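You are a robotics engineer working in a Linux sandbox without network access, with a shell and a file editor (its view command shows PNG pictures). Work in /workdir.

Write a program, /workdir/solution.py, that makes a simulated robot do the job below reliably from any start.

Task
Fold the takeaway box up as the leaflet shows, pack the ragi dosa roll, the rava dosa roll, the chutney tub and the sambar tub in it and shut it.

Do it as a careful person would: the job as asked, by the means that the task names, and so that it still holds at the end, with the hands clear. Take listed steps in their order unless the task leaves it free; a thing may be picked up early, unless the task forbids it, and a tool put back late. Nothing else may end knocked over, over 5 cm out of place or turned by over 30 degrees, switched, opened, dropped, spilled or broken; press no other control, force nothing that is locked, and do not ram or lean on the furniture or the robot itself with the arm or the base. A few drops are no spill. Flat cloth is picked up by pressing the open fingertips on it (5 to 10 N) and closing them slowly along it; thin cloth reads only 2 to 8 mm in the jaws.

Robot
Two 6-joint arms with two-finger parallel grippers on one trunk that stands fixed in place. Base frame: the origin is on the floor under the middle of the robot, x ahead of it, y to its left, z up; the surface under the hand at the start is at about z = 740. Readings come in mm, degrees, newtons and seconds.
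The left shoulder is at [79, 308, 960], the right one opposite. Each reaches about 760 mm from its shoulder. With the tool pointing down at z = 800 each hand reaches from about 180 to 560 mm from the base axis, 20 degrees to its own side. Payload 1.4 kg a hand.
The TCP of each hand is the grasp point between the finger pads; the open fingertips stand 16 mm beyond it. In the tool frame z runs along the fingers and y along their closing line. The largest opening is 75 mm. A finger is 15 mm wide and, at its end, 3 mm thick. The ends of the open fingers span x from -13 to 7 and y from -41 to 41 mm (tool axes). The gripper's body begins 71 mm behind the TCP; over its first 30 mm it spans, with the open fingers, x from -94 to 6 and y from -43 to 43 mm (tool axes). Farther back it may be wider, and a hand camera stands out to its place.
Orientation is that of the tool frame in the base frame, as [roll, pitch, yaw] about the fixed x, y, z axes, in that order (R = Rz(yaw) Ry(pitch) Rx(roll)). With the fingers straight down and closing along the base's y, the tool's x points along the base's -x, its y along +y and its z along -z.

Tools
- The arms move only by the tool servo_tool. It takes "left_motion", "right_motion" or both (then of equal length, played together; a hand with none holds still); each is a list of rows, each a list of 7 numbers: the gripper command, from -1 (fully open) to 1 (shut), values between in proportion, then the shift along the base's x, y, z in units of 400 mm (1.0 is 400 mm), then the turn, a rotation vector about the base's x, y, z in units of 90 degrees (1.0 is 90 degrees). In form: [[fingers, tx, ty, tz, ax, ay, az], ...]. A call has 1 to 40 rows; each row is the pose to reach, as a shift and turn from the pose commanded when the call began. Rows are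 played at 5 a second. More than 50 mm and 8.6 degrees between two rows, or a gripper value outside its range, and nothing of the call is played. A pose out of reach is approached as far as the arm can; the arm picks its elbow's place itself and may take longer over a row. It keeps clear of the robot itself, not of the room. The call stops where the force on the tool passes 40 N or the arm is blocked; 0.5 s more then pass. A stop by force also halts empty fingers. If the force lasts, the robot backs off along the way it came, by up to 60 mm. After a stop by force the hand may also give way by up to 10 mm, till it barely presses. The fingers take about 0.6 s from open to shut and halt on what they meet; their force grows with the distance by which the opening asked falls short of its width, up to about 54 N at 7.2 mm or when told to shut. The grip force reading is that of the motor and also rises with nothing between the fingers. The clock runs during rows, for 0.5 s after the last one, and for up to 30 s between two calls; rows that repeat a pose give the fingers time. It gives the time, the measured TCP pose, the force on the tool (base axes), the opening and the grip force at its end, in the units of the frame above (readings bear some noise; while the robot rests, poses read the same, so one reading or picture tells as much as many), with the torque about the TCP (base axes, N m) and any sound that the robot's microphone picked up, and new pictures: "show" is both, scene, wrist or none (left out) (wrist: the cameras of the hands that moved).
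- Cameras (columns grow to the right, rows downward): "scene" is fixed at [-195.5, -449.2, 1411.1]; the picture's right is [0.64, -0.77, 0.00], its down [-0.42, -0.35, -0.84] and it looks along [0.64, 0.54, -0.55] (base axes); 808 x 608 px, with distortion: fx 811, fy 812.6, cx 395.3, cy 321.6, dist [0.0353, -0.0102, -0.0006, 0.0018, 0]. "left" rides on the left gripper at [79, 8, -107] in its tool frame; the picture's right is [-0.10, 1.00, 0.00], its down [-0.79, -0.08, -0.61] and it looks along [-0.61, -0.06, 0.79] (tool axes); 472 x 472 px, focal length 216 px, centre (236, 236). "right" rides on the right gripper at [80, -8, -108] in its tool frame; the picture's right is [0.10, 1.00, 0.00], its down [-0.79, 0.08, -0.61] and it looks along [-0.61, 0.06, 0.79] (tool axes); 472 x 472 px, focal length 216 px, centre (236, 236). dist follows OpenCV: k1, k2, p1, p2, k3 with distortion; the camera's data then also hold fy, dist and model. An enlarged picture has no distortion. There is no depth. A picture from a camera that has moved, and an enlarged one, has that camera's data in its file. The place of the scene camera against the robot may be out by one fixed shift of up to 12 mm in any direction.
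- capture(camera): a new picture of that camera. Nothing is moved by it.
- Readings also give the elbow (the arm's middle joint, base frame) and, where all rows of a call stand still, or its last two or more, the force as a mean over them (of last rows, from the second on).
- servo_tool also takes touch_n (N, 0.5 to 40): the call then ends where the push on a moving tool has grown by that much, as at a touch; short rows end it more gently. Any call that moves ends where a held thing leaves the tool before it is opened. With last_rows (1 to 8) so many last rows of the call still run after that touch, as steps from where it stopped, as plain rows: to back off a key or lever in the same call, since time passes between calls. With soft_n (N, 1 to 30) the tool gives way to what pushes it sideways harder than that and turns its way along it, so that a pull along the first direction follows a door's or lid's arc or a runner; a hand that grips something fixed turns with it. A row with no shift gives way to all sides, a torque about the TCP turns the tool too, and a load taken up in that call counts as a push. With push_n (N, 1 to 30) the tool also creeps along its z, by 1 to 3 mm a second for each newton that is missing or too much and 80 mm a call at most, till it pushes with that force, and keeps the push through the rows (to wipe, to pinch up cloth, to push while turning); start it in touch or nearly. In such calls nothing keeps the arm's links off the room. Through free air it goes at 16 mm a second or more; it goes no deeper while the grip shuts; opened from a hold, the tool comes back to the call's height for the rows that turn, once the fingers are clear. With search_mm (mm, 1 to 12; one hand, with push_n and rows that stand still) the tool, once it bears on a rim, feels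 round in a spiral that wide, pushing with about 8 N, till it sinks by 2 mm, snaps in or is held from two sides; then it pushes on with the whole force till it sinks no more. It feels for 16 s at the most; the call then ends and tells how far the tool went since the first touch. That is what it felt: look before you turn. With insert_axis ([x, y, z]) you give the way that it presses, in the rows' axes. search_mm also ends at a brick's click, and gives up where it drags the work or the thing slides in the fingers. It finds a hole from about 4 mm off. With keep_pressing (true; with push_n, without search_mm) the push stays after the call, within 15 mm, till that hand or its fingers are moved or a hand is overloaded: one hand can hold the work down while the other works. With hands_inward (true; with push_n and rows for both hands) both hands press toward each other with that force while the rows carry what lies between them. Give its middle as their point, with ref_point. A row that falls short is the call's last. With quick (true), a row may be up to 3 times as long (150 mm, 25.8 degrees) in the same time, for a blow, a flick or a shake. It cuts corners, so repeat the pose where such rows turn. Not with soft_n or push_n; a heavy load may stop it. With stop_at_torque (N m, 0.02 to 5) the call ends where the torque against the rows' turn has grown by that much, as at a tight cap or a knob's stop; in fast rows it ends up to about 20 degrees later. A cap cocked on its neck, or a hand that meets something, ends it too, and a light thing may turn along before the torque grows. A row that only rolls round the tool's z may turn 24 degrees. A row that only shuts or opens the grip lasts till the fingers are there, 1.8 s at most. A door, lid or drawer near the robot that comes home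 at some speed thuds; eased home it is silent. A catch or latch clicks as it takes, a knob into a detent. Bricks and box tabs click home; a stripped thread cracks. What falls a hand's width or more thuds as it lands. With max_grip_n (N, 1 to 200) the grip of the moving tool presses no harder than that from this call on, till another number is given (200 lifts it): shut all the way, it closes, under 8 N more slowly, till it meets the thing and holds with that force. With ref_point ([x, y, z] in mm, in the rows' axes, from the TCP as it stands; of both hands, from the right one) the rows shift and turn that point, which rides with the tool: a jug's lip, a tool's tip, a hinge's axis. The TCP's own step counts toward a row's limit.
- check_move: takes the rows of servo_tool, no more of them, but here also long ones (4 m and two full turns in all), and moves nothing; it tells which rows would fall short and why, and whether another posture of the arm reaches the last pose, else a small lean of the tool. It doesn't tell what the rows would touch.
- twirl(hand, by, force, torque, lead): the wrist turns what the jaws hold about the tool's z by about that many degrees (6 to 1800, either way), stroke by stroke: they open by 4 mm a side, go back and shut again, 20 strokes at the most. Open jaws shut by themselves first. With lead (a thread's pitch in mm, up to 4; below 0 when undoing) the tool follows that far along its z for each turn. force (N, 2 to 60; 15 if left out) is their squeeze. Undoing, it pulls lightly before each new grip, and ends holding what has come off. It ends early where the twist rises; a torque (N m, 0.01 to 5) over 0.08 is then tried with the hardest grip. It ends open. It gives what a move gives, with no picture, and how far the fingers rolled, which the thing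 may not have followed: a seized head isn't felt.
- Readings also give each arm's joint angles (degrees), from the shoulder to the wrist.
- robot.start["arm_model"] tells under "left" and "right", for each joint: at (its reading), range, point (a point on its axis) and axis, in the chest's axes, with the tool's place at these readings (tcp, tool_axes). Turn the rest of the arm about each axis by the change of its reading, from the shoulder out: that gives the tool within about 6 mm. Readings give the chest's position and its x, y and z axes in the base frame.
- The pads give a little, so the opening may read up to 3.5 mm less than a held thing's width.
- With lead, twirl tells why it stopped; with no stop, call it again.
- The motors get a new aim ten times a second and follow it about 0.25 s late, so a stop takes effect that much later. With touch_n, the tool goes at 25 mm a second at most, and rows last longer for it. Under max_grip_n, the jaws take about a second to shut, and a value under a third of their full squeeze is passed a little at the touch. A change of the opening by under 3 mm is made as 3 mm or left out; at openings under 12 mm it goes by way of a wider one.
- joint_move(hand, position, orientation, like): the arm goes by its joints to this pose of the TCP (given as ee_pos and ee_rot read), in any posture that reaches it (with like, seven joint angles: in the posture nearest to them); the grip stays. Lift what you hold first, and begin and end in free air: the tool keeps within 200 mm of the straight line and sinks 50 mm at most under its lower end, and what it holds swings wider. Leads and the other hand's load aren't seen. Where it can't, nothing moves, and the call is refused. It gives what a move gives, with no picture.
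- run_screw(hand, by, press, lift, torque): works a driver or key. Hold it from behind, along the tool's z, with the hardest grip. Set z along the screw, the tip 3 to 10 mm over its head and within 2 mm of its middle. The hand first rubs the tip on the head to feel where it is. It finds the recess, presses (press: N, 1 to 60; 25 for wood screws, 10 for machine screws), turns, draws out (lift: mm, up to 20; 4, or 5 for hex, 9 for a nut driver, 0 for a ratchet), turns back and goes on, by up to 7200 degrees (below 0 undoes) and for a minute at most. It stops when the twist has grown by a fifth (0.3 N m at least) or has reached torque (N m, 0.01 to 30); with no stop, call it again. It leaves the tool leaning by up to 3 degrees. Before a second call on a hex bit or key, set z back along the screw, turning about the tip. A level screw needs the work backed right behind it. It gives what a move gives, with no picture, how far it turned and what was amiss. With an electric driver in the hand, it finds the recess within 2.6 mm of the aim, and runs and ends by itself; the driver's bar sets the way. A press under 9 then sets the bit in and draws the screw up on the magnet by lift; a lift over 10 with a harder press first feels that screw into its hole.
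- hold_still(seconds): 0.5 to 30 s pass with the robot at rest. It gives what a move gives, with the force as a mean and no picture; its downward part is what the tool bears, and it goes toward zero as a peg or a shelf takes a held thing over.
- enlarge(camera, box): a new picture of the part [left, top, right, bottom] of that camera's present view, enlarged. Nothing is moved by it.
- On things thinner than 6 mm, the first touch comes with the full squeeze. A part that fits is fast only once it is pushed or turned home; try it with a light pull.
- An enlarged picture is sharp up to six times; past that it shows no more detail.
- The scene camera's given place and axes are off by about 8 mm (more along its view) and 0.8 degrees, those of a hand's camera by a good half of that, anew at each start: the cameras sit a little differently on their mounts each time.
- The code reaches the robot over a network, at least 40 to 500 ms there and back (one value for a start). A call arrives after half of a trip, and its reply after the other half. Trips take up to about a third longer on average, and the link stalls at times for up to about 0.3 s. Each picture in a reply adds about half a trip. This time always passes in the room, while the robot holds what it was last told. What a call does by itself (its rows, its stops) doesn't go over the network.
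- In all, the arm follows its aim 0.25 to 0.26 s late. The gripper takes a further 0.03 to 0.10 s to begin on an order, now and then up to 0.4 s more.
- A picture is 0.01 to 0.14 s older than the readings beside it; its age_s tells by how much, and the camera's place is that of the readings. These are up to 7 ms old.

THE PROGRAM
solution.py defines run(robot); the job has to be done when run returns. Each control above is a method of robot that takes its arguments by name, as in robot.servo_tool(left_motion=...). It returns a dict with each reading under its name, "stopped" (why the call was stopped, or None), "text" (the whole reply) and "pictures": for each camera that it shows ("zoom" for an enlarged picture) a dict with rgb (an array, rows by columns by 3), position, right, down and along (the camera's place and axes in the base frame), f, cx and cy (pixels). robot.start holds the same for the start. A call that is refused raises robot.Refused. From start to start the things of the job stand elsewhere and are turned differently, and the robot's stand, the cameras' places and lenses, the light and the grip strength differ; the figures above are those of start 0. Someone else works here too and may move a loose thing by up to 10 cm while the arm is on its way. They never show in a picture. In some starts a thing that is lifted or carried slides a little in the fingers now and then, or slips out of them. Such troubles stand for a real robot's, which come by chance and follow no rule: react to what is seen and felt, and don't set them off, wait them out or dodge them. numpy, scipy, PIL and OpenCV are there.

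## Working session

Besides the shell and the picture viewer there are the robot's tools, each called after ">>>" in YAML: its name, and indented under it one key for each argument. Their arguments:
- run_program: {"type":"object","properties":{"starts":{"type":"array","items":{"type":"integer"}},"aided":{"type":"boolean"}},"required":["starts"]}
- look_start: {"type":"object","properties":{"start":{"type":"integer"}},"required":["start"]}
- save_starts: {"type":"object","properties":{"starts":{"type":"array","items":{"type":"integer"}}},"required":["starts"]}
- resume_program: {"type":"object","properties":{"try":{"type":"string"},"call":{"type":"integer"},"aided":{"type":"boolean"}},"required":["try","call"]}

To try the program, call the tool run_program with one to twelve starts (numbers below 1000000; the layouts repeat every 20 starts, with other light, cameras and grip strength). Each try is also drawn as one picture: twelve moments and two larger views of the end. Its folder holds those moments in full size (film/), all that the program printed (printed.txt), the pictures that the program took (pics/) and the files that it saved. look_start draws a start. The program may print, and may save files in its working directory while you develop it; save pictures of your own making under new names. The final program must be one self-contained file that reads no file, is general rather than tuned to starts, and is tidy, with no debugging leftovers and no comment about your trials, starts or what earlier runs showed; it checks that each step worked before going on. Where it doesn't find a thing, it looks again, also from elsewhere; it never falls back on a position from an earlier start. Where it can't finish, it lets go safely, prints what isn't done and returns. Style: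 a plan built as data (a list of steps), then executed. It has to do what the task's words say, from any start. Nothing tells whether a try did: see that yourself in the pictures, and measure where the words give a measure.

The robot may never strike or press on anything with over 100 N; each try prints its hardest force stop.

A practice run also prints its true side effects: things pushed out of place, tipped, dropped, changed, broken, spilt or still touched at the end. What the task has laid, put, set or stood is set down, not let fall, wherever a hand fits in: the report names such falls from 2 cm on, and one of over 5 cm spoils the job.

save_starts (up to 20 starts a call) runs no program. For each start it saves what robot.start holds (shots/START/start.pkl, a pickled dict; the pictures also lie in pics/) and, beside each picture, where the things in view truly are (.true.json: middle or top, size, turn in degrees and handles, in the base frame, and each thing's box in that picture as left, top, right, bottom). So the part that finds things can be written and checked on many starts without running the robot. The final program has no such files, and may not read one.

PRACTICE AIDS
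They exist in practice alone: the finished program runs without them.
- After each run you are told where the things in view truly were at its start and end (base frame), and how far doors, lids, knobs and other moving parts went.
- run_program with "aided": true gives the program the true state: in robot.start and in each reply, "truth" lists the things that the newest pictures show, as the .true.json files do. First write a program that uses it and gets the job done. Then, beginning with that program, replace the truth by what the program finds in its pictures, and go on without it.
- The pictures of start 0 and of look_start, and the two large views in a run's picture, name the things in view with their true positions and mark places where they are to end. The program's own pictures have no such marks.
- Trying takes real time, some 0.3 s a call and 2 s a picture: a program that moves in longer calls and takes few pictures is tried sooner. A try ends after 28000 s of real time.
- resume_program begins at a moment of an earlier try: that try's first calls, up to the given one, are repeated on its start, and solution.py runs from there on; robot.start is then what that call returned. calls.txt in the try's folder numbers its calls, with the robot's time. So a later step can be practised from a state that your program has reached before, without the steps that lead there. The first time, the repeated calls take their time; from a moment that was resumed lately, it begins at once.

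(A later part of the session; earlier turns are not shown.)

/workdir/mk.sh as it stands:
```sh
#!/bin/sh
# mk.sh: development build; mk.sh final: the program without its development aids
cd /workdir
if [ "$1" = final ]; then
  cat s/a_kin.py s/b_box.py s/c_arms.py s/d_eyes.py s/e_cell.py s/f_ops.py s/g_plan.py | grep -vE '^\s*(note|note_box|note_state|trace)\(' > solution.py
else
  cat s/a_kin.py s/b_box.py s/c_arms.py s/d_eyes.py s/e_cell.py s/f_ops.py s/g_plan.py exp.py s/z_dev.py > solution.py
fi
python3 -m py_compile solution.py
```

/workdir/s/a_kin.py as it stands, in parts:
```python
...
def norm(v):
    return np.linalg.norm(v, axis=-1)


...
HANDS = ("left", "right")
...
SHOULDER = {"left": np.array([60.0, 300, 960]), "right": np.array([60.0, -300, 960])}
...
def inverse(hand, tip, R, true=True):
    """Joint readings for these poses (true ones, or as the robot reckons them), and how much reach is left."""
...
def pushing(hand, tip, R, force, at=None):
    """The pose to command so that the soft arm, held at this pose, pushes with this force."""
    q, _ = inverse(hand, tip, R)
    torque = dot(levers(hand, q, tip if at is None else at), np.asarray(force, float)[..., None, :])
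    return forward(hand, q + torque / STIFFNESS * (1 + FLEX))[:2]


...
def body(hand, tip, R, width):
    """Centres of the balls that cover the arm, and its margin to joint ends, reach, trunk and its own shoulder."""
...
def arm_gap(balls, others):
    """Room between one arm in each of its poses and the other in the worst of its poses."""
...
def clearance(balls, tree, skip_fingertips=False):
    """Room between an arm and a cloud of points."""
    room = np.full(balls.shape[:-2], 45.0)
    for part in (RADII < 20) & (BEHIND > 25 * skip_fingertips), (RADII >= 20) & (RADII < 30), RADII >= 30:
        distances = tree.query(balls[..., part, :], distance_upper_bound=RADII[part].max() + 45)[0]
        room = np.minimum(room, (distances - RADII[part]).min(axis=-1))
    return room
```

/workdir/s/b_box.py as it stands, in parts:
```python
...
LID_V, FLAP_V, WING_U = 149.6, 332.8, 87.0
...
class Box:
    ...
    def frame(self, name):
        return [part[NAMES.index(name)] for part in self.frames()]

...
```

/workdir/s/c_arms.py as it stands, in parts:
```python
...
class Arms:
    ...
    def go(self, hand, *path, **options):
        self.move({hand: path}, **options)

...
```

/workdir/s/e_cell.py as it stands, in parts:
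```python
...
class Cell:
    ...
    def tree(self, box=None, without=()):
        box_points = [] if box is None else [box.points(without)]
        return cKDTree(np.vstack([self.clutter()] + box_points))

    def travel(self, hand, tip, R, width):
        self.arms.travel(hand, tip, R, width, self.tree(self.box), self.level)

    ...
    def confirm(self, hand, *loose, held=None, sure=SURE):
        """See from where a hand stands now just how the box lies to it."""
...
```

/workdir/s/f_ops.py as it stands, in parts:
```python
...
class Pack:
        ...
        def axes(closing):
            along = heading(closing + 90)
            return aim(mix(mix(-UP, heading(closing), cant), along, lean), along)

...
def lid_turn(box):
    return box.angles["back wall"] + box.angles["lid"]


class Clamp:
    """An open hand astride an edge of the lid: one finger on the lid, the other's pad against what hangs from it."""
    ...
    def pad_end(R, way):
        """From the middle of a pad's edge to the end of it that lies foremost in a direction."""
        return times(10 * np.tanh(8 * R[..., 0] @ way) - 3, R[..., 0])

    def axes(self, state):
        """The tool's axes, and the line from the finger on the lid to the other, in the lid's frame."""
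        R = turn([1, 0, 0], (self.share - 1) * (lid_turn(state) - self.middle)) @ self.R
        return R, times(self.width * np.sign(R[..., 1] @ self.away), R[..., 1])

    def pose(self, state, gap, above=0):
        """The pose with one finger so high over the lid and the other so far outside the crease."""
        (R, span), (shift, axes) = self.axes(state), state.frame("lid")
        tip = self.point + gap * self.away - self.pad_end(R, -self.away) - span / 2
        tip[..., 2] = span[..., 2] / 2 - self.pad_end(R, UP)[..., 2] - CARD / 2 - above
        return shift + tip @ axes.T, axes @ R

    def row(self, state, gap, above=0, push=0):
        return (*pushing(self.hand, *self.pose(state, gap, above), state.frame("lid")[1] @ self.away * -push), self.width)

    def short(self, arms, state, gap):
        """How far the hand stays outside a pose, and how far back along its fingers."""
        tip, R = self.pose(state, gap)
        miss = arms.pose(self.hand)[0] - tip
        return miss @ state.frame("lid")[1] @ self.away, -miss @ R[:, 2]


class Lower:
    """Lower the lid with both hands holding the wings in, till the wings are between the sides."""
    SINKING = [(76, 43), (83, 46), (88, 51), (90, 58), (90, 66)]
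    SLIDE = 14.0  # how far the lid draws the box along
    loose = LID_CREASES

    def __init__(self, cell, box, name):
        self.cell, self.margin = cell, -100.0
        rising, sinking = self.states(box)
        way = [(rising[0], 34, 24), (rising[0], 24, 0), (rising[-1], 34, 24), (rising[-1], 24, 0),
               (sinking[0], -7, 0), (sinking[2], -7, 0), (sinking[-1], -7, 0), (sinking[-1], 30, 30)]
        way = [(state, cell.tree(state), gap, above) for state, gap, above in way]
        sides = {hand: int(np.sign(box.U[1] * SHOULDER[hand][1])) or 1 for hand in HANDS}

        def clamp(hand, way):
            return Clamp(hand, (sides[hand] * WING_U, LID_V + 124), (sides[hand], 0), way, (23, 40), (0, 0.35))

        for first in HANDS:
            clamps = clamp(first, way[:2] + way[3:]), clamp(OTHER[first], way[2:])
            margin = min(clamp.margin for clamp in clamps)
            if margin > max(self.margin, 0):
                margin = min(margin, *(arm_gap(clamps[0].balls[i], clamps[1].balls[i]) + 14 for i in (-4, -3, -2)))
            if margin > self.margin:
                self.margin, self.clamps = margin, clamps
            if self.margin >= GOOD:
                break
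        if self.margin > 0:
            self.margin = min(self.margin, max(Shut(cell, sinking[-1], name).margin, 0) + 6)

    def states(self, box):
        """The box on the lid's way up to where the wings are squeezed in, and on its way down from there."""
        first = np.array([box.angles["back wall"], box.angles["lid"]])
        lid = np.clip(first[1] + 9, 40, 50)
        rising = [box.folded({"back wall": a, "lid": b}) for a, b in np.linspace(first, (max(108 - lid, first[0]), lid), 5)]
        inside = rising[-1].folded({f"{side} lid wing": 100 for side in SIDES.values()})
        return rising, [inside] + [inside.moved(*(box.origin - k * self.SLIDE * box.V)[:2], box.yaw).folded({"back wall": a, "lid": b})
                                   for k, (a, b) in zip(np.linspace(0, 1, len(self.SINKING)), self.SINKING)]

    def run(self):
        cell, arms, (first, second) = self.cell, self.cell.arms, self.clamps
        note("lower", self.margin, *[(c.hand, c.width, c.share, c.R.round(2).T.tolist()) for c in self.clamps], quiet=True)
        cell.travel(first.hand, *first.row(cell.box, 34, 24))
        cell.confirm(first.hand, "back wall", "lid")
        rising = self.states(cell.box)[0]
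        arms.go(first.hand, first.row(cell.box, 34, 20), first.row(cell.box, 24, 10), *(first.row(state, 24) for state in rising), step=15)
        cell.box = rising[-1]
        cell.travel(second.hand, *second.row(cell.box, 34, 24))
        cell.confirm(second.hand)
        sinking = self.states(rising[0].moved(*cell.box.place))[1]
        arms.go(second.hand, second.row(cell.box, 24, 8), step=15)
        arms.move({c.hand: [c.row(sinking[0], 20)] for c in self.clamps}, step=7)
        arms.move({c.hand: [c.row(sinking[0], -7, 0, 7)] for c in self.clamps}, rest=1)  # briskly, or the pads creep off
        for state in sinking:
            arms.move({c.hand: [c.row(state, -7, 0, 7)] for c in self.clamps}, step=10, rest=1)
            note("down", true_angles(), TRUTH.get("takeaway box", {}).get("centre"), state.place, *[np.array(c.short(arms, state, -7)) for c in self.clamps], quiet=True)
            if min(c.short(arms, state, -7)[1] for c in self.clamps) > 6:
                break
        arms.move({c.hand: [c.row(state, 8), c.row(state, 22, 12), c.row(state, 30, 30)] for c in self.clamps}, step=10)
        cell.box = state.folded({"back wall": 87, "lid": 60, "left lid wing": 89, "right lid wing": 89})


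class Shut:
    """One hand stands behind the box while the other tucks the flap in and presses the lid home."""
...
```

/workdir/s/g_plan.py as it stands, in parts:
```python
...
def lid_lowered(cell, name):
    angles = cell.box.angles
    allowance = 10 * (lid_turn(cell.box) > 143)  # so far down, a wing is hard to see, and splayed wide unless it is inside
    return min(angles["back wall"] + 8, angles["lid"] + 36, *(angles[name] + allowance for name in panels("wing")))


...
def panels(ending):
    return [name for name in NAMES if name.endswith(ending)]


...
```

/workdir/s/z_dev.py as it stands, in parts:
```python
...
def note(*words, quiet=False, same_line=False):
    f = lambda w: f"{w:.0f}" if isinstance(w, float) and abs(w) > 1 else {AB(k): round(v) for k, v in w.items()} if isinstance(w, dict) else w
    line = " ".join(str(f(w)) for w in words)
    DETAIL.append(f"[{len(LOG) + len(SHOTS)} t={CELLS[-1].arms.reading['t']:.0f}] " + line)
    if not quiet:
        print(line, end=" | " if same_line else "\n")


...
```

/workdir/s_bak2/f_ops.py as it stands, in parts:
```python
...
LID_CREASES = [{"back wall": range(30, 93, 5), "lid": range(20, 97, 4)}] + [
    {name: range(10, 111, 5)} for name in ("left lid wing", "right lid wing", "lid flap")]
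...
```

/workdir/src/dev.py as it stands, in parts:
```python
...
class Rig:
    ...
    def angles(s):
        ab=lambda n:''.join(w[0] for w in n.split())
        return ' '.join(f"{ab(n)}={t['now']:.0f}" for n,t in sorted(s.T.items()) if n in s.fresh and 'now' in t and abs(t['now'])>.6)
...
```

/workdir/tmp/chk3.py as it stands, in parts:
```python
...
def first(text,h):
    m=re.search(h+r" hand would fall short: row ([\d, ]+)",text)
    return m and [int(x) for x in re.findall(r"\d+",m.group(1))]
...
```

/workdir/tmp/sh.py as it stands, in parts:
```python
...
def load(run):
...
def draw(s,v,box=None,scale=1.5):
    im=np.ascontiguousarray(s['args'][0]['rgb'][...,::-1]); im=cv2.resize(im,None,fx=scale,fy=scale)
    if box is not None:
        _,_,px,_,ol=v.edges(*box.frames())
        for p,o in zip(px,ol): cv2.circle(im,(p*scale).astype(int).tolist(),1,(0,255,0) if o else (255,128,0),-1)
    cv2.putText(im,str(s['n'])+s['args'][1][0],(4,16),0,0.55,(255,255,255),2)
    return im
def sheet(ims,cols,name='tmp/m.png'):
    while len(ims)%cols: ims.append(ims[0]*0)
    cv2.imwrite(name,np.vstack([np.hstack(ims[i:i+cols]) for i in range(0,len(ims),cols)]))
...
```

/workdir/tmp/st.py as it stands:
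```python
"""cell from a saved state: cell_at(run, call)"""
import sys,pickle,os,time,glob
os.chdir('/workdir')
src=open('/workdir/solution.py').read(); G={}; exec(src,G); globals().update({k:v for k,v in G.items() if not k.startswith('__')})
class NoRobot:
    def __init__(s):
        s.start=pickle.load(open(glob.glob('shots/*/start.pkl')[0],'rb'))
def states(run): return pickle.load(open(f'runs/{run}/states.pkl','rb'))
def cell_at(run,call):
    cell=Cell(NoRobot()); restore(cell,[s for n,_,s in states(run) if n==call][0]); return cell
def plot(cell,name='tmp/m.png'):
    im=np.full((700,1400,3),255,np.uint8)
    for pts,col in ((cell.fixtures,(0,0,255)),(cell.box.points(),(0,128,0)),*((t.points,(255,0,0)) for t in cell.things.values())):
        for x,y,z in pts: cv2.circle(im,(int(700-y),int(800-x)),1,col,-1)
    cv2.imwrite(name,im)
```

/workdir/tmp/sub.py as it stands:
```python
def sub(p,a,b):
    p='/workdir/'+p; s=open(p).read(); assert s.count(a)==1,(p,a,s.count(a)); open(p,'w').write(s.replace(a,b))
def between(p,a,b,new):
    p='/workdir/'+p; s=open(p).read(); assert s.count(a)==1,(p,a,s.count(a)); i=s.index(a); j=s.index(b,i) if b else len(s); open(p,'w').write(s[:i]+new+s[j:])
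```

```bash
cd /workdir && python3 - <<'E'
import sys; sys.path.insert(0,'tmp')
from sub import *
sub('s/f_ops.py','''    def row(self, state, gap, above=0, push=0):
        return (*pushing(self.hand, *self.pose(state, gap, above), state.frame("lid")[1] @ self.away * -push), self.width)
''','''    def row(self, state, gap, above=0, push=0):
        return (*pushing(self.hand, *self.pose(state, gap, above), state.frame("lid")[1] @ self.away * -push), self.width)

    def swung(self, swing, state, gap, above=0):
        """A row turned by a rotation vector about the finger on the lid."""
        (tip, R), axes = self.pose(state, gap, above), state.frame("lid")[1]
        spin, half = Rotation.from_rotvec(swing, degrees=True).as_matrix(), axes @ self.axes(state)[1] / 2
        return tip - half + spin @ half + self.pad_end(R, axes[:, 2]) - self.pad_end(spin @ R, axes[:, 2]), spin @ R, self.width
''')
between('s/f_ops.py','''    SLIDE = 14.0  # how far''','''    def states(self, box):''','''    SLIDE = 14.0  # how far the lid draws the box along
    SWINGS = np.array(list(itertools.product(range(-40, 41, 10), repeat=3)))
    loose = LID_CREASES

    def __init__(self, cell, box, name):
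        self.cell, self.clamps = cell, []
        rising, sinking = self.states(box)
        way = [(rising[-1], 34, 24), (rising[-1], 24, 0), (sinking[0], -7, 0), (sinking[2], -7, 0), (sinking[-1], -7, 0),
               (sinking[-1], 30, 30)]
        way = [(state, cell.tree(state), gap, above) for state, gap, above in way]
        for hand in HANDS:
            side = int(np.sign(box.U[1] * SHOULDER[hand][1])) or 1
            self.clamps.append(Clamp(hand, (side * WING_U, LID_V + 124), (side, 0), way, (23, 40), (0, 0.35)))
            self.margin = min(clamp.margin for clamp in self.clamps)
            if self.margin <= 0:
                return
        _, margin, self.swing, self.first = max((self.lifting(clamp, rising) for clamp in self.clamps), key=lambda way: way[0])
        self.margin = min(self.margin, margin, max(Shut(cell, sinking[-1], name).margin, 0) + 6,
                          *(arm_gap(self.clamps[0].balls[i], self.clamps[1].balls[i]) + 14 for i in (-4, -3, -2)))

    def lifting(self, clamp, rising):
        """How a hand had best be turned at first to reach behind the lid, which leans away: score, margin, turn, clamp."""
        margin = np.full(len(self.SWINGS), 40.0)
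        for share, state, gap, above in [(1, rising[0], 34, 24), *zip((1, 0.75, 0.5), rising, [24] * 3, [8] * 3)]:
            balls, room = body(clamp.hand, *clamp.swung(share * self.SWINGS, state, gap, above))
            margin = np.minimum.reduce([margin, room + 4, 3 * clearance(balls, self.cell.tree(state)) + 18])
        score = np.minimum(margin, 20) - 0.15 * norm(self.SWINGS)
        return score.max(), margin[np.argmax(score)], self.SWINGS[np.argmax(score)], clamp

''')
sub('s/f_ops.py','''        cell, arms, (first, second) = self.cell, self.cell.arms, self.clamps
        note("lower", self.margin, *[''','''        cell, arms, first = self.cell, self.cell.arms, self.first
        second = next(clamp for clamp in self.clamps if clamp is not first)
        note("lower", self.margin, first.hand, self.swing, *[''')
sub('s/f_ops.py','''        cell.travel(first.hand, *first.row(cell.box, 34, 24))
        cell.confirm(first.hand, "back wall", "lid")
        rising = self.states(cell.box)[0]
        arms.go(first.hand, first.row(cell.box, 34, 20), first.row(cell.box, 24, 10), *(first.row(state, 24) for state in rising), step=15)
''','''        cell.travel(first.hand, *first.swung(self.swing, cell.box, 34, 24))
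        cell.confirm(first.hand, "back wall", "lid")
        rising = self.states(cell.box)[0]
        arms.go(first.hand, first.swung(self.swing, cell.box, 34, 20), first.swung(self.swing, cell.box, 24, 10),
                *(first.swung(self.swing * (1 - i / 4), state, 24) for i, state in enumerate(rising)), step=15)
''')
sub('s/g_plan.py','''    angles = cell.box.angles
    return min(lid_turn(cell.box) - 90, *(angles[name] + 20 for name in ("lid flap", "left lid wing", "right lid wing")))
''','''    total = lid_turn(cell.box)
    allowance = np.clip(6 * (total - 171), 20, 45)  # the lower the lid, the flatter what is left outside has to lie
    return min(total - 90, *(cell.box.angles[name] + allowance for name in ("lid flap", *panels("wing"))))
''')
E
./mk.sh; python3 - <<'E'
import sys; sys.path.insert(0,'/workdir/tmp')
from st import *
for run in ('082_start50','082_start40','082_start46','082_start55','082_start57','082_start41','082_start44','082_start49','082_start53','082_start48'):
    n=[n for n,tag,_ in states(run) if tag.startswith('lower')][0]
    c=cell_at(run,n); b=c.box; t=time.time(); w=Lower(c,b,'lid'); print(run,b.place.round(),round(w.margin),[(k.hand,round(k.margin)) for k in w.clamps],w.first.hand,w.swing,[round(w.lifting(k,w.states(b)[0])[1]) for k in w.clamps],round(time.time()-t,1))
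E
grep -v "lane" runs/082_start52/detail.txt | awk -F'[][ ]' '$2>600' | sed 's/ fw=.* bw/ bw/; s/ rs=[0-9()]*//; s/ [rl][fb]e=[0-9()]*//g; s/ ls=[0-9()]*//' | grep -v "spot chut\|spot samb" | cut -c1-150 | tail -62
```

```text
082_start50 [386.  -4. 270.] 21 [('left', 27), ('right', 25)] left [-10 -20  10] [25, 24] 0.4
082_start40 [360.  14. 281.] 22 [('left', 40), ('right', 26)] left [-10   0  10] [22, 9] 0.5
082_start46 [363.  -2. 259.] 20 [('left', 20), ('right', 40)] right [  0   0 -10] [7, 20] 0.5
082_start55 [364.   1. 260.] 24 [('left', 24), ('right', 26)] right [  0 -10 -20] [8, 37] 0.5
082_start57 [359.   2. -80.] 27 [('left', 34), ('right', 31)] left [  0 -10  20] [38, 21] 0.6
082_start41 [360.  -1. 269.] 23 [('left', 34), ('right', 30)] left [-10 -20  10] [23, 27] 0.4
082_start44 [339.   1. 281.] 22 [('left', 36), ('right', 33)] left [  0 -10  20] [38, 22] 0.6
082_start49 [359.   3. 258.] 24 [('left', 24), ('right', 40)] right [  0   0 -10] [11, 27] 0.5
082_start53 [367.  38. 259.] 17 [('left', 17), ('right', 36)] right [  0   0 -20] [11, 35] 0.4
082_start48 [363.  -0. -89.] 23 [('left', 33), ('right', 34)] left [-10   0  20] [23, 27] 0.5
[630 t=1445] survey [362.  -4. 270.] [-12.    0.1  -0.5] [0.86, 0.89] bw=33 l=42 lf=63 rlw=70 llw=78
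[630 t=1445] spot ragi [349.  -53.8  89.5] 0.66
[630 t=1445] spot rava [324. -64. 112.] 0.09
[630 t=1445] 1445s rdr -12
[630 t=1445] arrange ragi dosa roll [362.   -3.9 270.5] 37 None
[630 t=1445] pack ragi dosa roll left 33 [-0.  -0.2 -1. ]
[632 t=1450] spot ragi [355.5 -52.   89.5] 0.69
[634 t=1452] spot ragi [355.6 -51.8  91. ] 0.68
[636 t=1459]   held 24 8
[639 t=1462] confirm [363.  -2. 270.] [-9.6  1.7  0. ] [0.84] [-0.   0.1  0.  -0.1 -0.2 -2.1] bw=33 l=42 lf=63 rlw=70 llw=78
[641 t=1466]   at 24 [-0.1 -0.3 -0.7]
[650 t=1488] survey [362.  -3. 270.] [-11.3   0.8   0.4] [0.88, 0.89] bw=33 l=42 lf=63 rlw=71 llw=77
[650 t=1488] spot ragi [359.  -53.8  91. ] 0.69
[650 t=1488] spot rava [332. -56. 112.] 0.1
[650 t=1488] 1488s rdr -5
[650 t=1488] arrange rava dosa roll [361.7  -3.2 270.4] 16 None
[650 t=1488] pack rava dosa roll right 12 [ 0.5  0.3 -0.8]
[652 t=1493] spot rava [ 732.1 -270.2  132.5] 0.81
[654 t=1496] spot rava [ 740. -320.  112.] 0.0
[661 t=1518] survey [359.  -3. 270.] [-14.4   1.4   0.4] [0.8, 0.87] bw=33 l=43 lf=62 rlw=73 llw=77
[661 t=1518] spot ragi [355.5 -53.2  89.5] 0.67
[661 t=1518] spot rava [ 709.6 -273.8  133. ] 0.44
[663 t=1522] spot rava [384.  -48.4  38.5] 0.01
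[666 t=1528] spot rava [384. -48. 109.] 0.0
[685 t=1558] spot rava [ 712.4 -277.9  133. ] 0.62
[685 t=1558] 1558s rdr -1000
[685 t=1558] arrange rava dosa roll [358.6  -2.6 270.4] 13 None
[685 t=1558] pack rava dosa roll right 9 [ 0.6  0.4 -0.7]
[687 t=1570] spot rava [ 740.1 -264.   131.5] 0.76
[696 t=1595] survey [358.  -3. 270.] [-14.6   1.1   0.4] [0.8, 0.87] bw=32 l=43 lf=61 rlw=73 llw=76
[696 t=1595] spot ragi [355.4 -53.8  89.5] 0.67
[696 t=1595] spot rava [ 709.7 -273.9  133. ] 0.35
[696 t=1595] 1595s rdr -1000
[696 t=1595] arrange rava dosa roll [358.4  -2.9 270.4] 12 None
[696 t=1595] pack rava dosa roll right 8 [ 0.6  0.4 -0.7]
[698 t=1608] spot rava [ 741.3 -266.8  131.5] 0.78
[700 t=1610] spot rava [  64. -756.   -6.] 0.0
[707 t=1634] survey [358.  -3. 270.] [-14.8   1.2   0.4] [0.82, 0.87] bw=32 l=44 lf=61 rlw=73 llw=76
[707 t=1634] spot ragi [355.4 -53.4  89.5] 0.68
[707 t=1634] spot rava [328.  -56.  110.5] 0.07
[709 t=1638] spot rava [384.  -48.   44.5] 0.02
[712 t=1644] spot rava [384. -52.  32.] 0.0
[731 t=1674] spot rava [ 704.5 -270.   137.5] 0.62
[731 t=1674] 1674s rdr -1000
[731 t=1674] arrange rava dosa roll [358.2  -2.8 270.4] 16 None
[731 t=1674] pack rava dosa roll right 12 [ 0.5  0.3 -0.8]
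[733 t=1678] spot rava [ 727.6 -260.4  136. ] 0.83
[743 t=1706] survey [358.  -3. 270.] [-14.9   1.3   0.4] [0.82, 0.87] bw=31 l=44 lf=61 rlw=73 llw=76
[743 t=1706] spot ragi [355.2 -53.5  89.5] 0.67
[743 t=1706] spot rava [ 709.7 -261.1  141. ] 0.32
[743 t=1706] 1706s rdr -1000
[743 t=1706] arrange rava dosa roll [358.1  -2.7 270.4] 14 None
[743 t=1706] pack rava dosa roll right 10 [ 0.6  0.4 -0.7]
[745 t=1718] spot rava [ 734.4 -262.9  137.5] 0.79
[747 t=1721] spot rava [  64. -756.   -6.] 0.0
[754 t=1744] survey [358.  -3. 270.] [-14.5   1.3   0.4] [0.82, 0.87] bw=31 l=44 lf=61 rlw=73 llw=76
[754 t=1744] spot ragi [355.5 -53.6  89.5] 0.67
[754 t=1744] spot rava [328.  -56.  107.5] 0.07
[756 t=1748] spot rava [384.  -48.   44.5] 0.02
[759 t=1755] spot rava [384. -60.  72.] 0.0
[778 t=1785] spot rava [ 703.5 -257.7  141. ] 0.56
[778 t=1785] 1785s rdr -1000
```

```bash
cd /workdir && for r in runs/074_start* runs/082_start*; do echo $r $(grep "held" $r/detail.txt | awk '{print $4"/"$5}'); done; python3 - <<'E'
import sys; sys.path.insert(0,'/workdir/tmp')
from sh import *
S=load('082_start52')
for h in HANDS: print(np.degrees(S[-1]['zeros'][h]))
print(S[-1]['lens'])
ims=[draw(s,None,None,1) for s in S if s['n'] in (631,633,651,653,686,697,699,732)]
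print([s['n'] for s in S if s['n']>600])
sheet(ims,4)
E
```

```text
runs/074_start21
runs/074_start22 26/6 27/4 55/9 55/5
runs/074_start23 26/6 26/6 54/12 54/12 55/5 55/11
runs/074_start24 26/5 25/6 54/12 54/6
runs/074_start27 25/6 26/7 54/9 55/8
runs/074_start29 26/6 0.0/21 10/7 10/7
runs/074_start31 26/6 26/7 55/10 54/11
runs/074_start33 26/5 26/5 55/8 55/13
runs/074_start34 26/6 26/5 55/10 55/5
runs/074_start36 27/4 27/6 55/6 54/13
runs/074_start38 26/6 26/5 55/12 55/12
runs/074_start39 26/7 26/8 26/5 55/10 55/11 55/6 55/6
runs/082_start40 26/6 27/5 55/6 55/13
runs/082_start41 26/4 27/6 55/11 55/10
runs/082_start44 26/6 25/6 55/8 54/8
runs/082_start45
runs/082_start46 27/3 26/6 55/6 54/6
runs/082_start48 26/7 26/6 54/12 54/13
runs/082_start49 26/5 27/5 54/11 55/6
runs/082_start50 26/6 27/5 55/7 55/11 55/8
runs/082_start52 27/6 24/8
runs/082_start53 26/6 26/6 55/11 55/8
runs/082_start55 25/7 26/5 54/8 55/10
runs/082_start57 27/4 27/5 54/11 54/11
[-0.4 -0.3  0.3  1.4  0.2  7.4]
[-0.8 -0.2 -0.5  4.7  0.2 -2.2]
{'left': (array([0. , 0.1, 0.1]), array([-0.4,  0.8, -4.2])), 'right': (array([0.1, 0.1, 0.2]), array([-8.2,  4.2,  7.8]))}
[603, 611, 613, 618, 625, 628, 631, 633, 638, 645, 648, 651, 653, 656, 659, 662, 665, 668, 670, 672, 674, 677, 679, 681, 683, 686, 691, 694, 697, 699, 702, 705, 708, 711, 714, 716, 718, 720, 723, 725, 727, 729, 732, 738, 741, 744, 746, 749, 752, 755, 758, 761, 763, 765, 767, 770, 772, 774, 776]
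```

View /workdir/tmp/m.png

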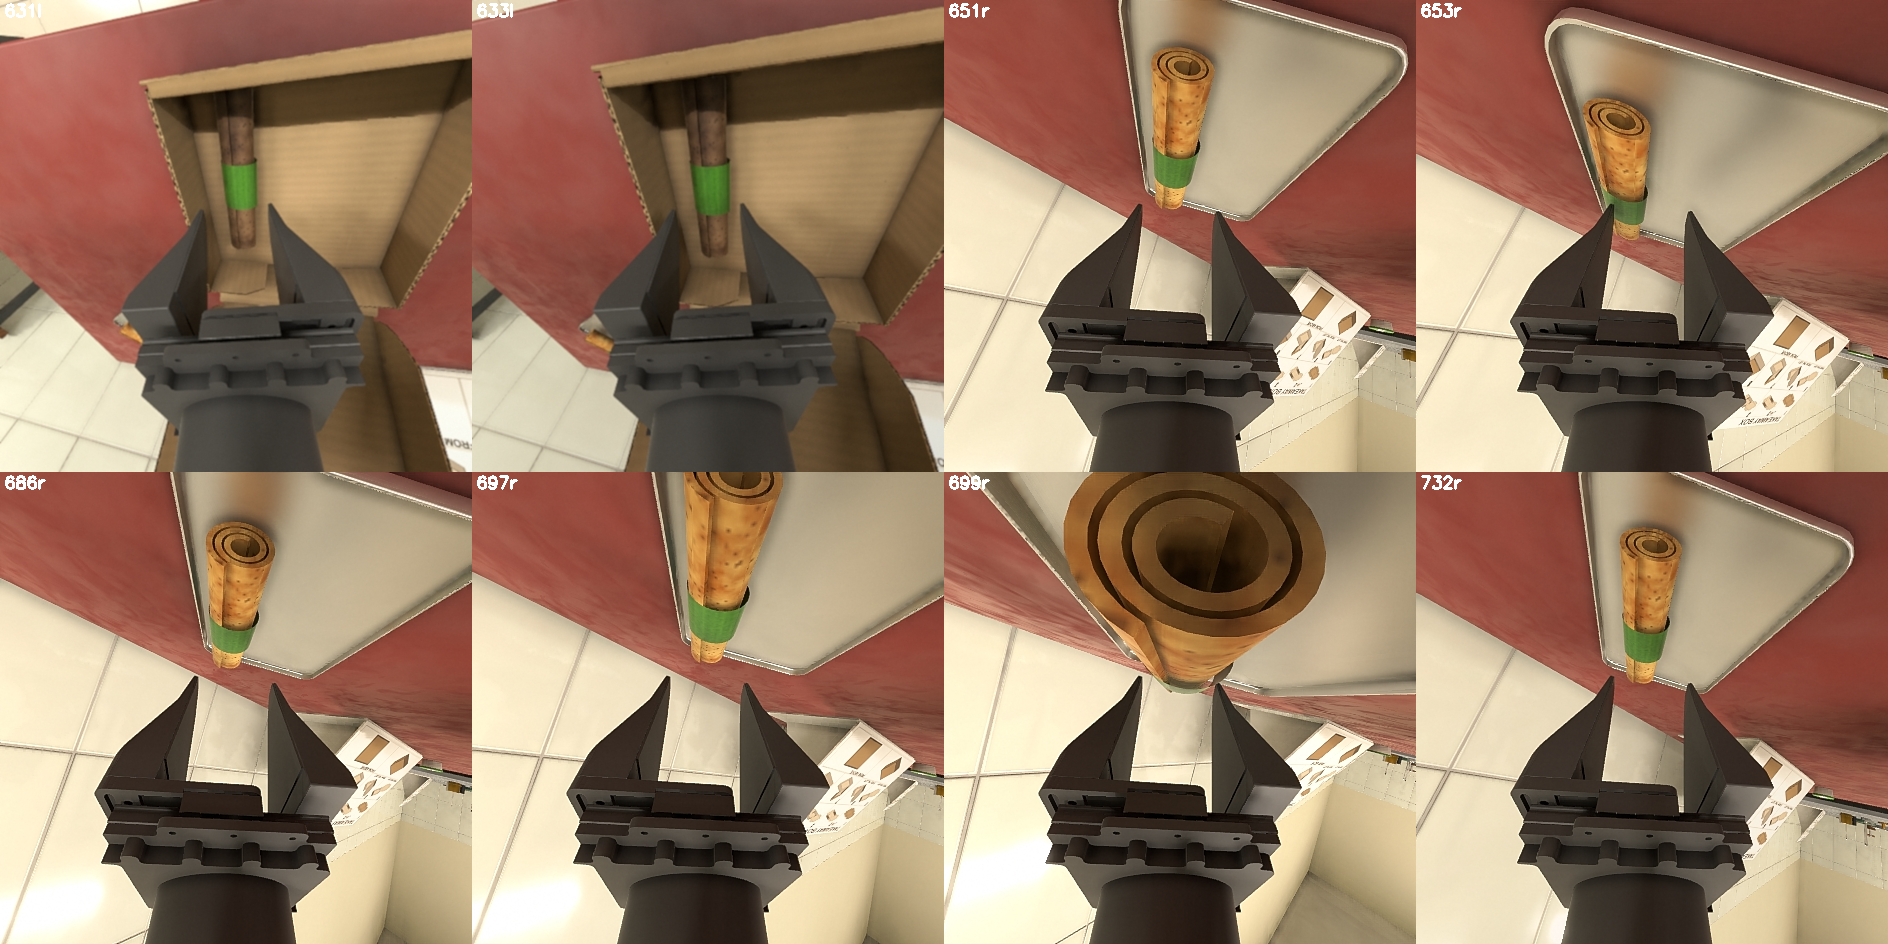

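```bash
cd /workdir && python3 - <<'E'
import sys; sys.path.insert(0,'/workdir/tmp')
from sh import *
S=load('082_start52')
last=None
for s in S:
    if s['n']>590 and s['n']<760:
        k=s['known']; t=[(n[:4],k[n]['centre'],k[n].get('yaw'),k[n].get('size')) for n in ('ragi dosa roll','rava dosa roll')]
        t=str([(a,np.round(b).tolist(),round(c),np.round(d).tolist()) for a,b,c,d in t])
        if t!=last: print(s['n'],t)
        last=t
print(S[-1]['known']['ragi dosa roll'])
L=pickle.load(open('runs/082_start52/log.pkl','rb'))
for rows,r in L:
    if 1400<r['t']<1468 or 1488<r['t']<1500 or 1674<r['t']<1690:
        h=list(rows)[0]
        if r[h+'_ee_pos'][2]<860: print(round(r['t']),h[0],len(rows[h]),rows[h][-1][0].round(),round(rows[h][-1][2]),'|',r[h+'_ee_pos'],r[h+'_width'],r[h+'_finger_force'],r[h+'_wrist_force'],r.get('heard') or '',(r['stopped'] or '')[:30])
E
grep -v "lane" runs/082_start52/detail.txt | awk -F'[][ ]' '$2>595 && $2<630' | cut -c1-110
```

```text
597 [('ragi', [677.0, -238.0, 756.0], -45, [32.0, 140.0, 25.0]), ('rava', [718.0, -282.0, 756.0], -48, [32.0, 140.0, 25.0])]
618 [('ragi', [352.0, -53.0, 827.0], -88, [32.0, 140.0, 25.0]), ('rava', [719.0, -283.0, 756.0], -48, [32.0, 140.0, 25.0])]
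625 [('ragi', [357.0, -56.0, 755.0], -92, [32.0, 140.0, 25.0]), ('rava', [719.0, -283.0, 756.0], -48, [32.0, 140.0, 25.0])]
638 [('ragi', [367.0, -60.0, 825.0], -89, [32.0, 140.0, 25.0]), ('rava', [719.0, -283.0, 756.0], -48, [32.0, 140.0, 25.0])]
645 [('ragi', [368.0, -57.0, 755.0], -90, [32.0, 140.0, 25.0]), ('rava', [719.0, -283.0, 756.0], -48, [32.0, 140.0, 25.0])]
653 [('ragi', [368.0, -57.0, 755.0], -90, [32.0, 140.0, 25.0]), ('rava', [725.0, -284.0, 754.0], -48, [32.0, 140.0, 25.0])]
656 [('ragi', [368.0, -57.0, 755.0], -90, [32.0, 140.0, 25.0]), ('rava', [724.0, -282.0, 756.0], -48, [32.0, 140.0, 25.0])]
699 [('ragi', [368.0, -57.0, 755.0], -90, [32.0, 140.0, 25.0]), ('rava', [716.0, -273.0, 756.0], -43, [32.0, 140.0, 25.0])]
738 [('ragi', [368.0, -57.0, 755.0], -90, [32.0, 140.0, 25.0]), ('rava', [728.0, -273.0, 753.0], -43, [32.0, 140.0, 25.0])]
746 [('ragi', [368.0, -57.0, 755.0], -90, [32.0, 140.0, 25.0]), ('rava', [719.0, -267.0, 753.0], -39, [32.0, 140.0, 25.0])]
749 [('ragi', [368.0, -57.0, 755.0], -90, [32.0, 140.0, 25.0]), ('rava', [719.0, -262.0, 753.0], -38, [32.0, 140.0, 25.0])]
{'name': 'ragi dosa roll', 'centre': [368.0, -57.0, 755.0], 'size': [32.0, 140.0, 25.0], 'yaw': -90.0, 'tilt': 3, 'foot_top_z': [742.0, 768.0]}
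1402 r 12 [ 658. -245.  811.] 50 | [662.4, -240.4, 828.6] 49.9 0.0 [-5.3, -0.9, 0.2]  
1404 r 4 [ 682. -227.  795.] 50 | [687.2, -222.2, 814.0] 49.9 0.2 [-6.4, -1.4, 0.3]  
1407 r 5 [ 688. -223.  757.] 50 | [693.4, -218.1, 778.1] 49.9 0.1 [-6.1, -1.0, 3.6]  
1411 r 9 [ 688. -223.  757.] 0 | [694.0, -217.7, 777.4] 26.6 5.5 [-5.9, -0.6, 1.3]  
1413 r 4 [ 688. -223.  797.] 0 | [691.1, -218.3, 811.0] 26.6 5.2 [-2.6, 0.4, -2.5]  
1419 r 19 [372. -56. 827.] 0 | [368.9, -37.9, 841.2] 26.6 5.6 [0.2, -0.2, 2.9]  
1421 r 4 [374. -63. 769.] 0 | [371.9, -45.8, 784.7] 26.6 4.9 [-2.2, -1.2, 1.8]  
1423 r 4 [374. -63. 757.] 0 | [372.4, -46.2, 772.3] 21.9 9.4 [0.8, 3.6, 1.0]  
1425 r 5 [374. -63. 757.] 36 | [372.2, -45.9, 771.9] 35.7 0.0 [0.0, 0.8, 0.9]  
1427 r 5 [374. -63. 827.] 36 | [371.8, -45.6, 840.5] 35.5 0.2 [0.6, 1.5, -1.8]  
1450 l 14 [349. -48. 811.] 44 | [355.6, -51.9, 827.0] 43.9 0.0 [-2.9, 2.9, 0.4]  
1452 l 3 [355. -50. 792.] 44 | [362.3, -55.2, 807.9] 43.9 0.1 [-3.0, 2.7, 0.5]  
1455 l 5 [356. -52. 752.] 44 | [362.2, -57.7, 769.3] 43.9 0.1 [0.2, 0.6, 1.2]  
1459 l 9 [356. -52. 752.] 0 | [362.1, -57.9, 768.4] 23.7 7.5 [-1.6, 1.6, 1.2]  
1460 l 4 [356. -52. 792.] 0 | [361.9, -56.7, 806.5] 23.7 7.4 [1.8, -2.9, -2.6]  
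1462 l 1 [366. -59. 823.] 0 | [373.0, -64.0, 838.0] 23.7 7.3 [-6.2, 5.5, -1.4]  
1464 l 4 [367. -57. 765.] 0 | [374.9, -61.8, 783.0] 23.7 7.5 [-1.8, 1.9, 1.3]  
1466 l 4 [367. -57. 753.] 0 | [374.7, -61.1, 771.2] 23.7 6.9 [-0.9, 0.1, 0.9]  
1467 l 5 [367. -57. 753.] 36 | [375.3, -62.3, 771.1] 35.7 0.0 [-1.4, 0.7, 1.0]  
1493 r 12 [ 695. -285.  811.] 50 | [699.8, -280.0, 826.2] 49.6 0.0 [-12.1, 0.7, -0.3]  
1496 r 5 [ 731. -271.  795.] 50 | [739.0, -269.0, 839.7] 49.9 1.0 [-5.9, -1.8, 12.8]  
1678 r 12 [ 692. -278.  811.] 50 | [696.7, -274.2, 823.9] 49.6 0.0 [-11.9, 0.6, -0.4]  
1683 r 5 [ 726. -261.  795.] 50 | [727.2, -260.4, 806.6] 49.6 0.0 [8.8, 0.7, -1.4]  stopped in row 5 (right hand):
1684 r 4 [ 724. -266.  790.] 50 | [722.7, -259.6, 799.7] 49.6 0.0 [7.9, 0.1, -1.3]  
1686 r 5 [ 680. -288.  846.] 50 | [678.3, -282.8, 857.4] 49.6 0.0 [10.0, -0.9, -0.2]  
[602 t=1381] survey [365.  25. 290.] [-8.   2.6 -0.3] [0.91, 0.88] fw=90 wt=93 iw=93 bw=33 l=43 lf=62 rs=91 rl
[602 t=1381] spot ragi [ 670.2 -236.9  137.5] 0.64
[602 t=1381] spot rava [ 708.  -277.8  133. ] 0.65
[602 t=1381] spot chut [633.1 579.3   0. ] 0.69
[602 t=1381] spot samb [ 664.  -307.9    0. ] 0.05
[602 t=1381] 1381s lf 62 (60)
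[602 t=1381] arrange ragi dosa roll [365.   24.6 289.7] 35 [365.   0. 270.]
[604 t=1386] confirm [364.  25. 290.] [-8.5  2.9 -0.2] [0.8] [ 0.1  0.1 -0.   0.  -0.  -0.2] fw=90 wt=93 iw=93
[610 t=1398] pack ragi dosa roll right 35 [ 0.5  0.3 -0.8]
[612 t=1402] spot ragi [ 683.6 -226.3  134.5] 0.84
[614 t=1404] spot ragi [ 685.2 -224.4  134.5] 0.82
[616 t=1411]   held 27 6
[619 t=1419] confirm [367.  -7. 270.] [-8.9 -2.8 -1.2] [0.84] [-0.  -0.   0.  -0.2  0.6 -1. ] fw=90 wt=93 iw=9
[621 t=1423]   at 22 [-0.3  0.1 -0.7]
```

```bash
cd /workdir && python3 - <<'E'
import pickle,glob
import numpy as np
for f in sorted(glob.glob('runs/074_start*/log.pkl')+glob.glob('runs/082_start*/log.pkl')):
    L=pickle.load(open(f,'rb')); out=[]; cur=[]
    for rows,r in L:
        for h in rows:
            w=r[h+'_width']
            if rows[h][-1][2]==0 and 20<w<33 and len(rows)==1: cur.append((w,r[h+'_finger_force']))
            elif cur:
                if len(cur)>2: out.append(f"{cur[0][0]}/{cur[0][1]}"+(f"->{min(cur)[0]}/{min(cur)[1]}" if min(cur)[0]<cur[0][0]-0.25 else ""))
                cur=[]
    print(f[5:16],*out)
E
```

```text
074_start21
074_start22 25.8/6.2 27.4/4.3
074_start23 25.6/6.2 25.6/6.3
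074_start24 26.5/4.8->25.5/5.1 25.2/5.9
074_start27 25.4/6.4 26.0/6.8
074_start29 25.8/6.1
074_start31 25.9/5.9 25.9/6.7
074_start33 26.3/5.1 26.3/5.3
074_start34 25.8/6.4 26.2/5.3
074_start36 26.7/4.4 26.7/6.2
074_start38 25.5/5.7 25.5/5.0
074_start39 25.8/7.3 26.0/7.5->25.2/7.5 26.5/5.4
082_start40 25.8/6.3 26.6/5.3
082_start41 26.4/4.5 26.7/5.6
082_start44 25.9/6.2 25.4/6.4
082_start45
082_start46 27.4/3.4 26.2/6.1
082_start48 25.9/7.2 25.9/6.3
082_start49 26.5/4.8 26.9/5.1
082_start50 25.8/6.0 26.7/5.1
082_start52 26.6/5.5->21.9/9.4 23.7/7.5
082_start53 25.6/6.4 25.8/6.5
082_start55 25.3/7.1 26.0/5.2
082_start57 27.4/4.2 26.7/5.0
```

```bash
cd /workdir && python3 - <<'E'
import sys; sys.path.insert(0,'/workdir/tmp')
from st import *
c=cell_at('082_start52',650)
L=pickle.load(open('runs/082_start52/log.pkl','rb'))
for rows,r in L:
    if 1488<r['t']<1503 or 1608<=r['t']<1613 or 1674<r['t']<1686 or 1716<r['t']<1722:
        if 'right' not in rows: continue
        tip,R,w=rows['right'][-1]; q,reach=inverse('right',tip,R)
        print(round(r['t']),tip.round(),R[:,2].round(2),np.degrees(q).round(),round(reach),'|',r['right_ee_pos'],r['right_joint angles'],r['right_wrist_force'])
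d=[]
for f in glob.glob('runs/082_start*/log.pkl'):
    L=pickle.load(open(f,'rb')); e=[]; last={}
    for rows,r in L:
        for h in rows:
            w=rows[h][-1][2]
            if 14<w<60 and last.get(h,0)>w+5 and len(rows[h])>8 and rows[h][0][2]==w: e.append(r[h+'_width']-w)
            last[h]=w
    print(f[5:16],np.round(np.percentile(e,[0,50,100]),1),end=' ')
E
grep -n "1496\|1683" runs/082_start52/calls.txt | head; grep -v lane runs/082_start50/detail.txt | grep -A6 "^\[614" | cut -c1-120
```

```text
1488 [ 290. -400.  900.] [-0.  0. -1.] [-19.   6. 113.  56.  -0. -18.] 181 | [307.4, -400.2, 911.9] [-19.3, 6.3, 0.0, 113.0, 56.7, 90.0, -17.6] [0.7, 0.8, -0.9]
1493 [ 695. -285.  811.] [ 0.5  0.3 -0.8] [  0.  68.  41.  33.  16. -40.] 13 | [699.8, -280.0, 826.2] [0.2, 67.9, 0.0, 41.1, 32.5, 74.1, -40.2] [-12.1, 0.7, -0.3]
1496 [ 731. -271.  795.] [ 0.6  0.3 -0.8] [  2.  83.  14.  44.  15. -39.] -19 | [739.0, -269.0, 839.7] [1.5, 77.2, 0.0, 23.3, 33.6, 76.1, -39.3] [-5.9, -1.8, 12.8]
1500 [ 290. -400.  900.] [ 0. -0. -1.] [-19.   6. 113.  56.  -0. -18.] 181 | [303.6, -402.8, 891.9] [-20.1, 8.5, 0.0, 115.5, 53.6, 89.5, -18.8] [4.1, -0.8, 0.0]
1610 [ 741. -267.  795.] [ 0.6  0.4 -0.7] [ -0.  84.  17.  32.  22. -36.] 0 | [749.8, -262.9, 819.0] [-0.1, 82.8, 0.0, 19.0, 29.4, 67.9, -36.6] [-15.6, -0.9, 3.8]
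1678 [ 692. -278.  811.] [ 0.5  0.3 -0.8] [  0.  68.  40.  34.  19. -44.] 13 | [696.7, -274.2, 823.9] [0.3, 68.2, 0.0, 40.6, 34.1, 71.7, -44.0] [-11.9, 0.6, -0.4]
1683 [ 726. -261.  795.] [ 0.5  0.3 -0.8] [  2.  83.  14.  44.  17. -41.] -17 | [727.2, -260.4, 806.6] [1.8, 77.2, 0.0, 29.0, 31.6, 73.7, -42.8] [8.8, 0.7, -1.4]
1684 [ 724. -266.  790.] [ 0.6  0.3 -0.8] [  2.  77.  29.  32.  16. -43.] 4 | [722.7, -259.6, 799.7] [2.0, 77.7, 0.0, 29.0, 32.5, 73.7, -42.7] [7.9, 0.1, -1.3]
1718 [ 714. -269.  808.] [ 0.6  0.4 -0.7] [ -1.  68.  46.  21.  26. -41.] 20 | [716.7, -268.2, 825.6] [-1.4, 67.5, 0.0, 46.6, 20.7, 63.9, -40.7] [-12.8, 0.6, 0.9]
1721 [ 735. -263.  795.] [ 0.6  0.4 -0.7] [ -1.  85.  14.  36.  26. -42.] 0 | [745.6, -262.5, 825.3] [-0.9, 80.9, 0.0, 21.3, 30.2, 63.3, -41.7] [-6.0, -1.0, 4.6]
082_start41 [-0.4 -0.1 -0.1] 082_start52 [-0.5 -0.1  0.4] 082_start53 [-0.4  0.   0.4] 082_start49 [-0.4  0.   0.3] 082_start57 [-0.2 -0.1  0.5] 082_start50 [-0.5 -0.1  0. ] 082_start44 [-0.5  0.   0. ] 082_start46 [-0.5 -0.1  0.5] 082_start40 [-0.4 -0.1  0.5] 082_start55 [-0.4 -0.1  0.3] 082_start45 [-0.1  0.   0. ] 082_start48 [-0.6 -0.1  0.1] 654:654 1496.0 s capture
[614 t=1298] survey [387.  -5. 270.] [ 3.4 -0.5  0. ] [0.87, 0.81] fw=91 wt=88(82) iw=90 bw=44 l=37 lf=70 rs=92 rlw=60 r
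[614 t=1298] spot ragi [385.  -60.3  93. ] 0.64
[614 t=1298] spot rava [387.8 -14.3  89.5] 0.79
[614 t=1298] spot chut [426.7  44.7   0. ] 0.81
[614 t=1298] spot samb [328.  -19.1   0. ] 0.15
[614 t=1298] 1298s ct -3
[614 t=1298] arrange sambar tub [387.4  -4.5 270. ] 12 None
[614 t=1298] pack sambar tub left 8 [ 0.6  0.1 -0.8]
[616 t=1331] spot samb [661.1 535.7   0. ] 1
[618 t=1332] spot samb [660.  535.2   0. ] 1
[620 t=1338]   held 55 11
[625 t=1353]   at 55 [ 0.7  0.4 -0.6]
[634 t=1373] survey [385.  -3. 270.] [ 1.   1.2 -0. ] [0.81, 0.83] fw=92 wt=88(82) iw=89 bw=44 l=37 lf=70 rs=93 rlw=63 r
[634 t=1373] spot ragi [382.7 -59.   89.5] 0.63
```

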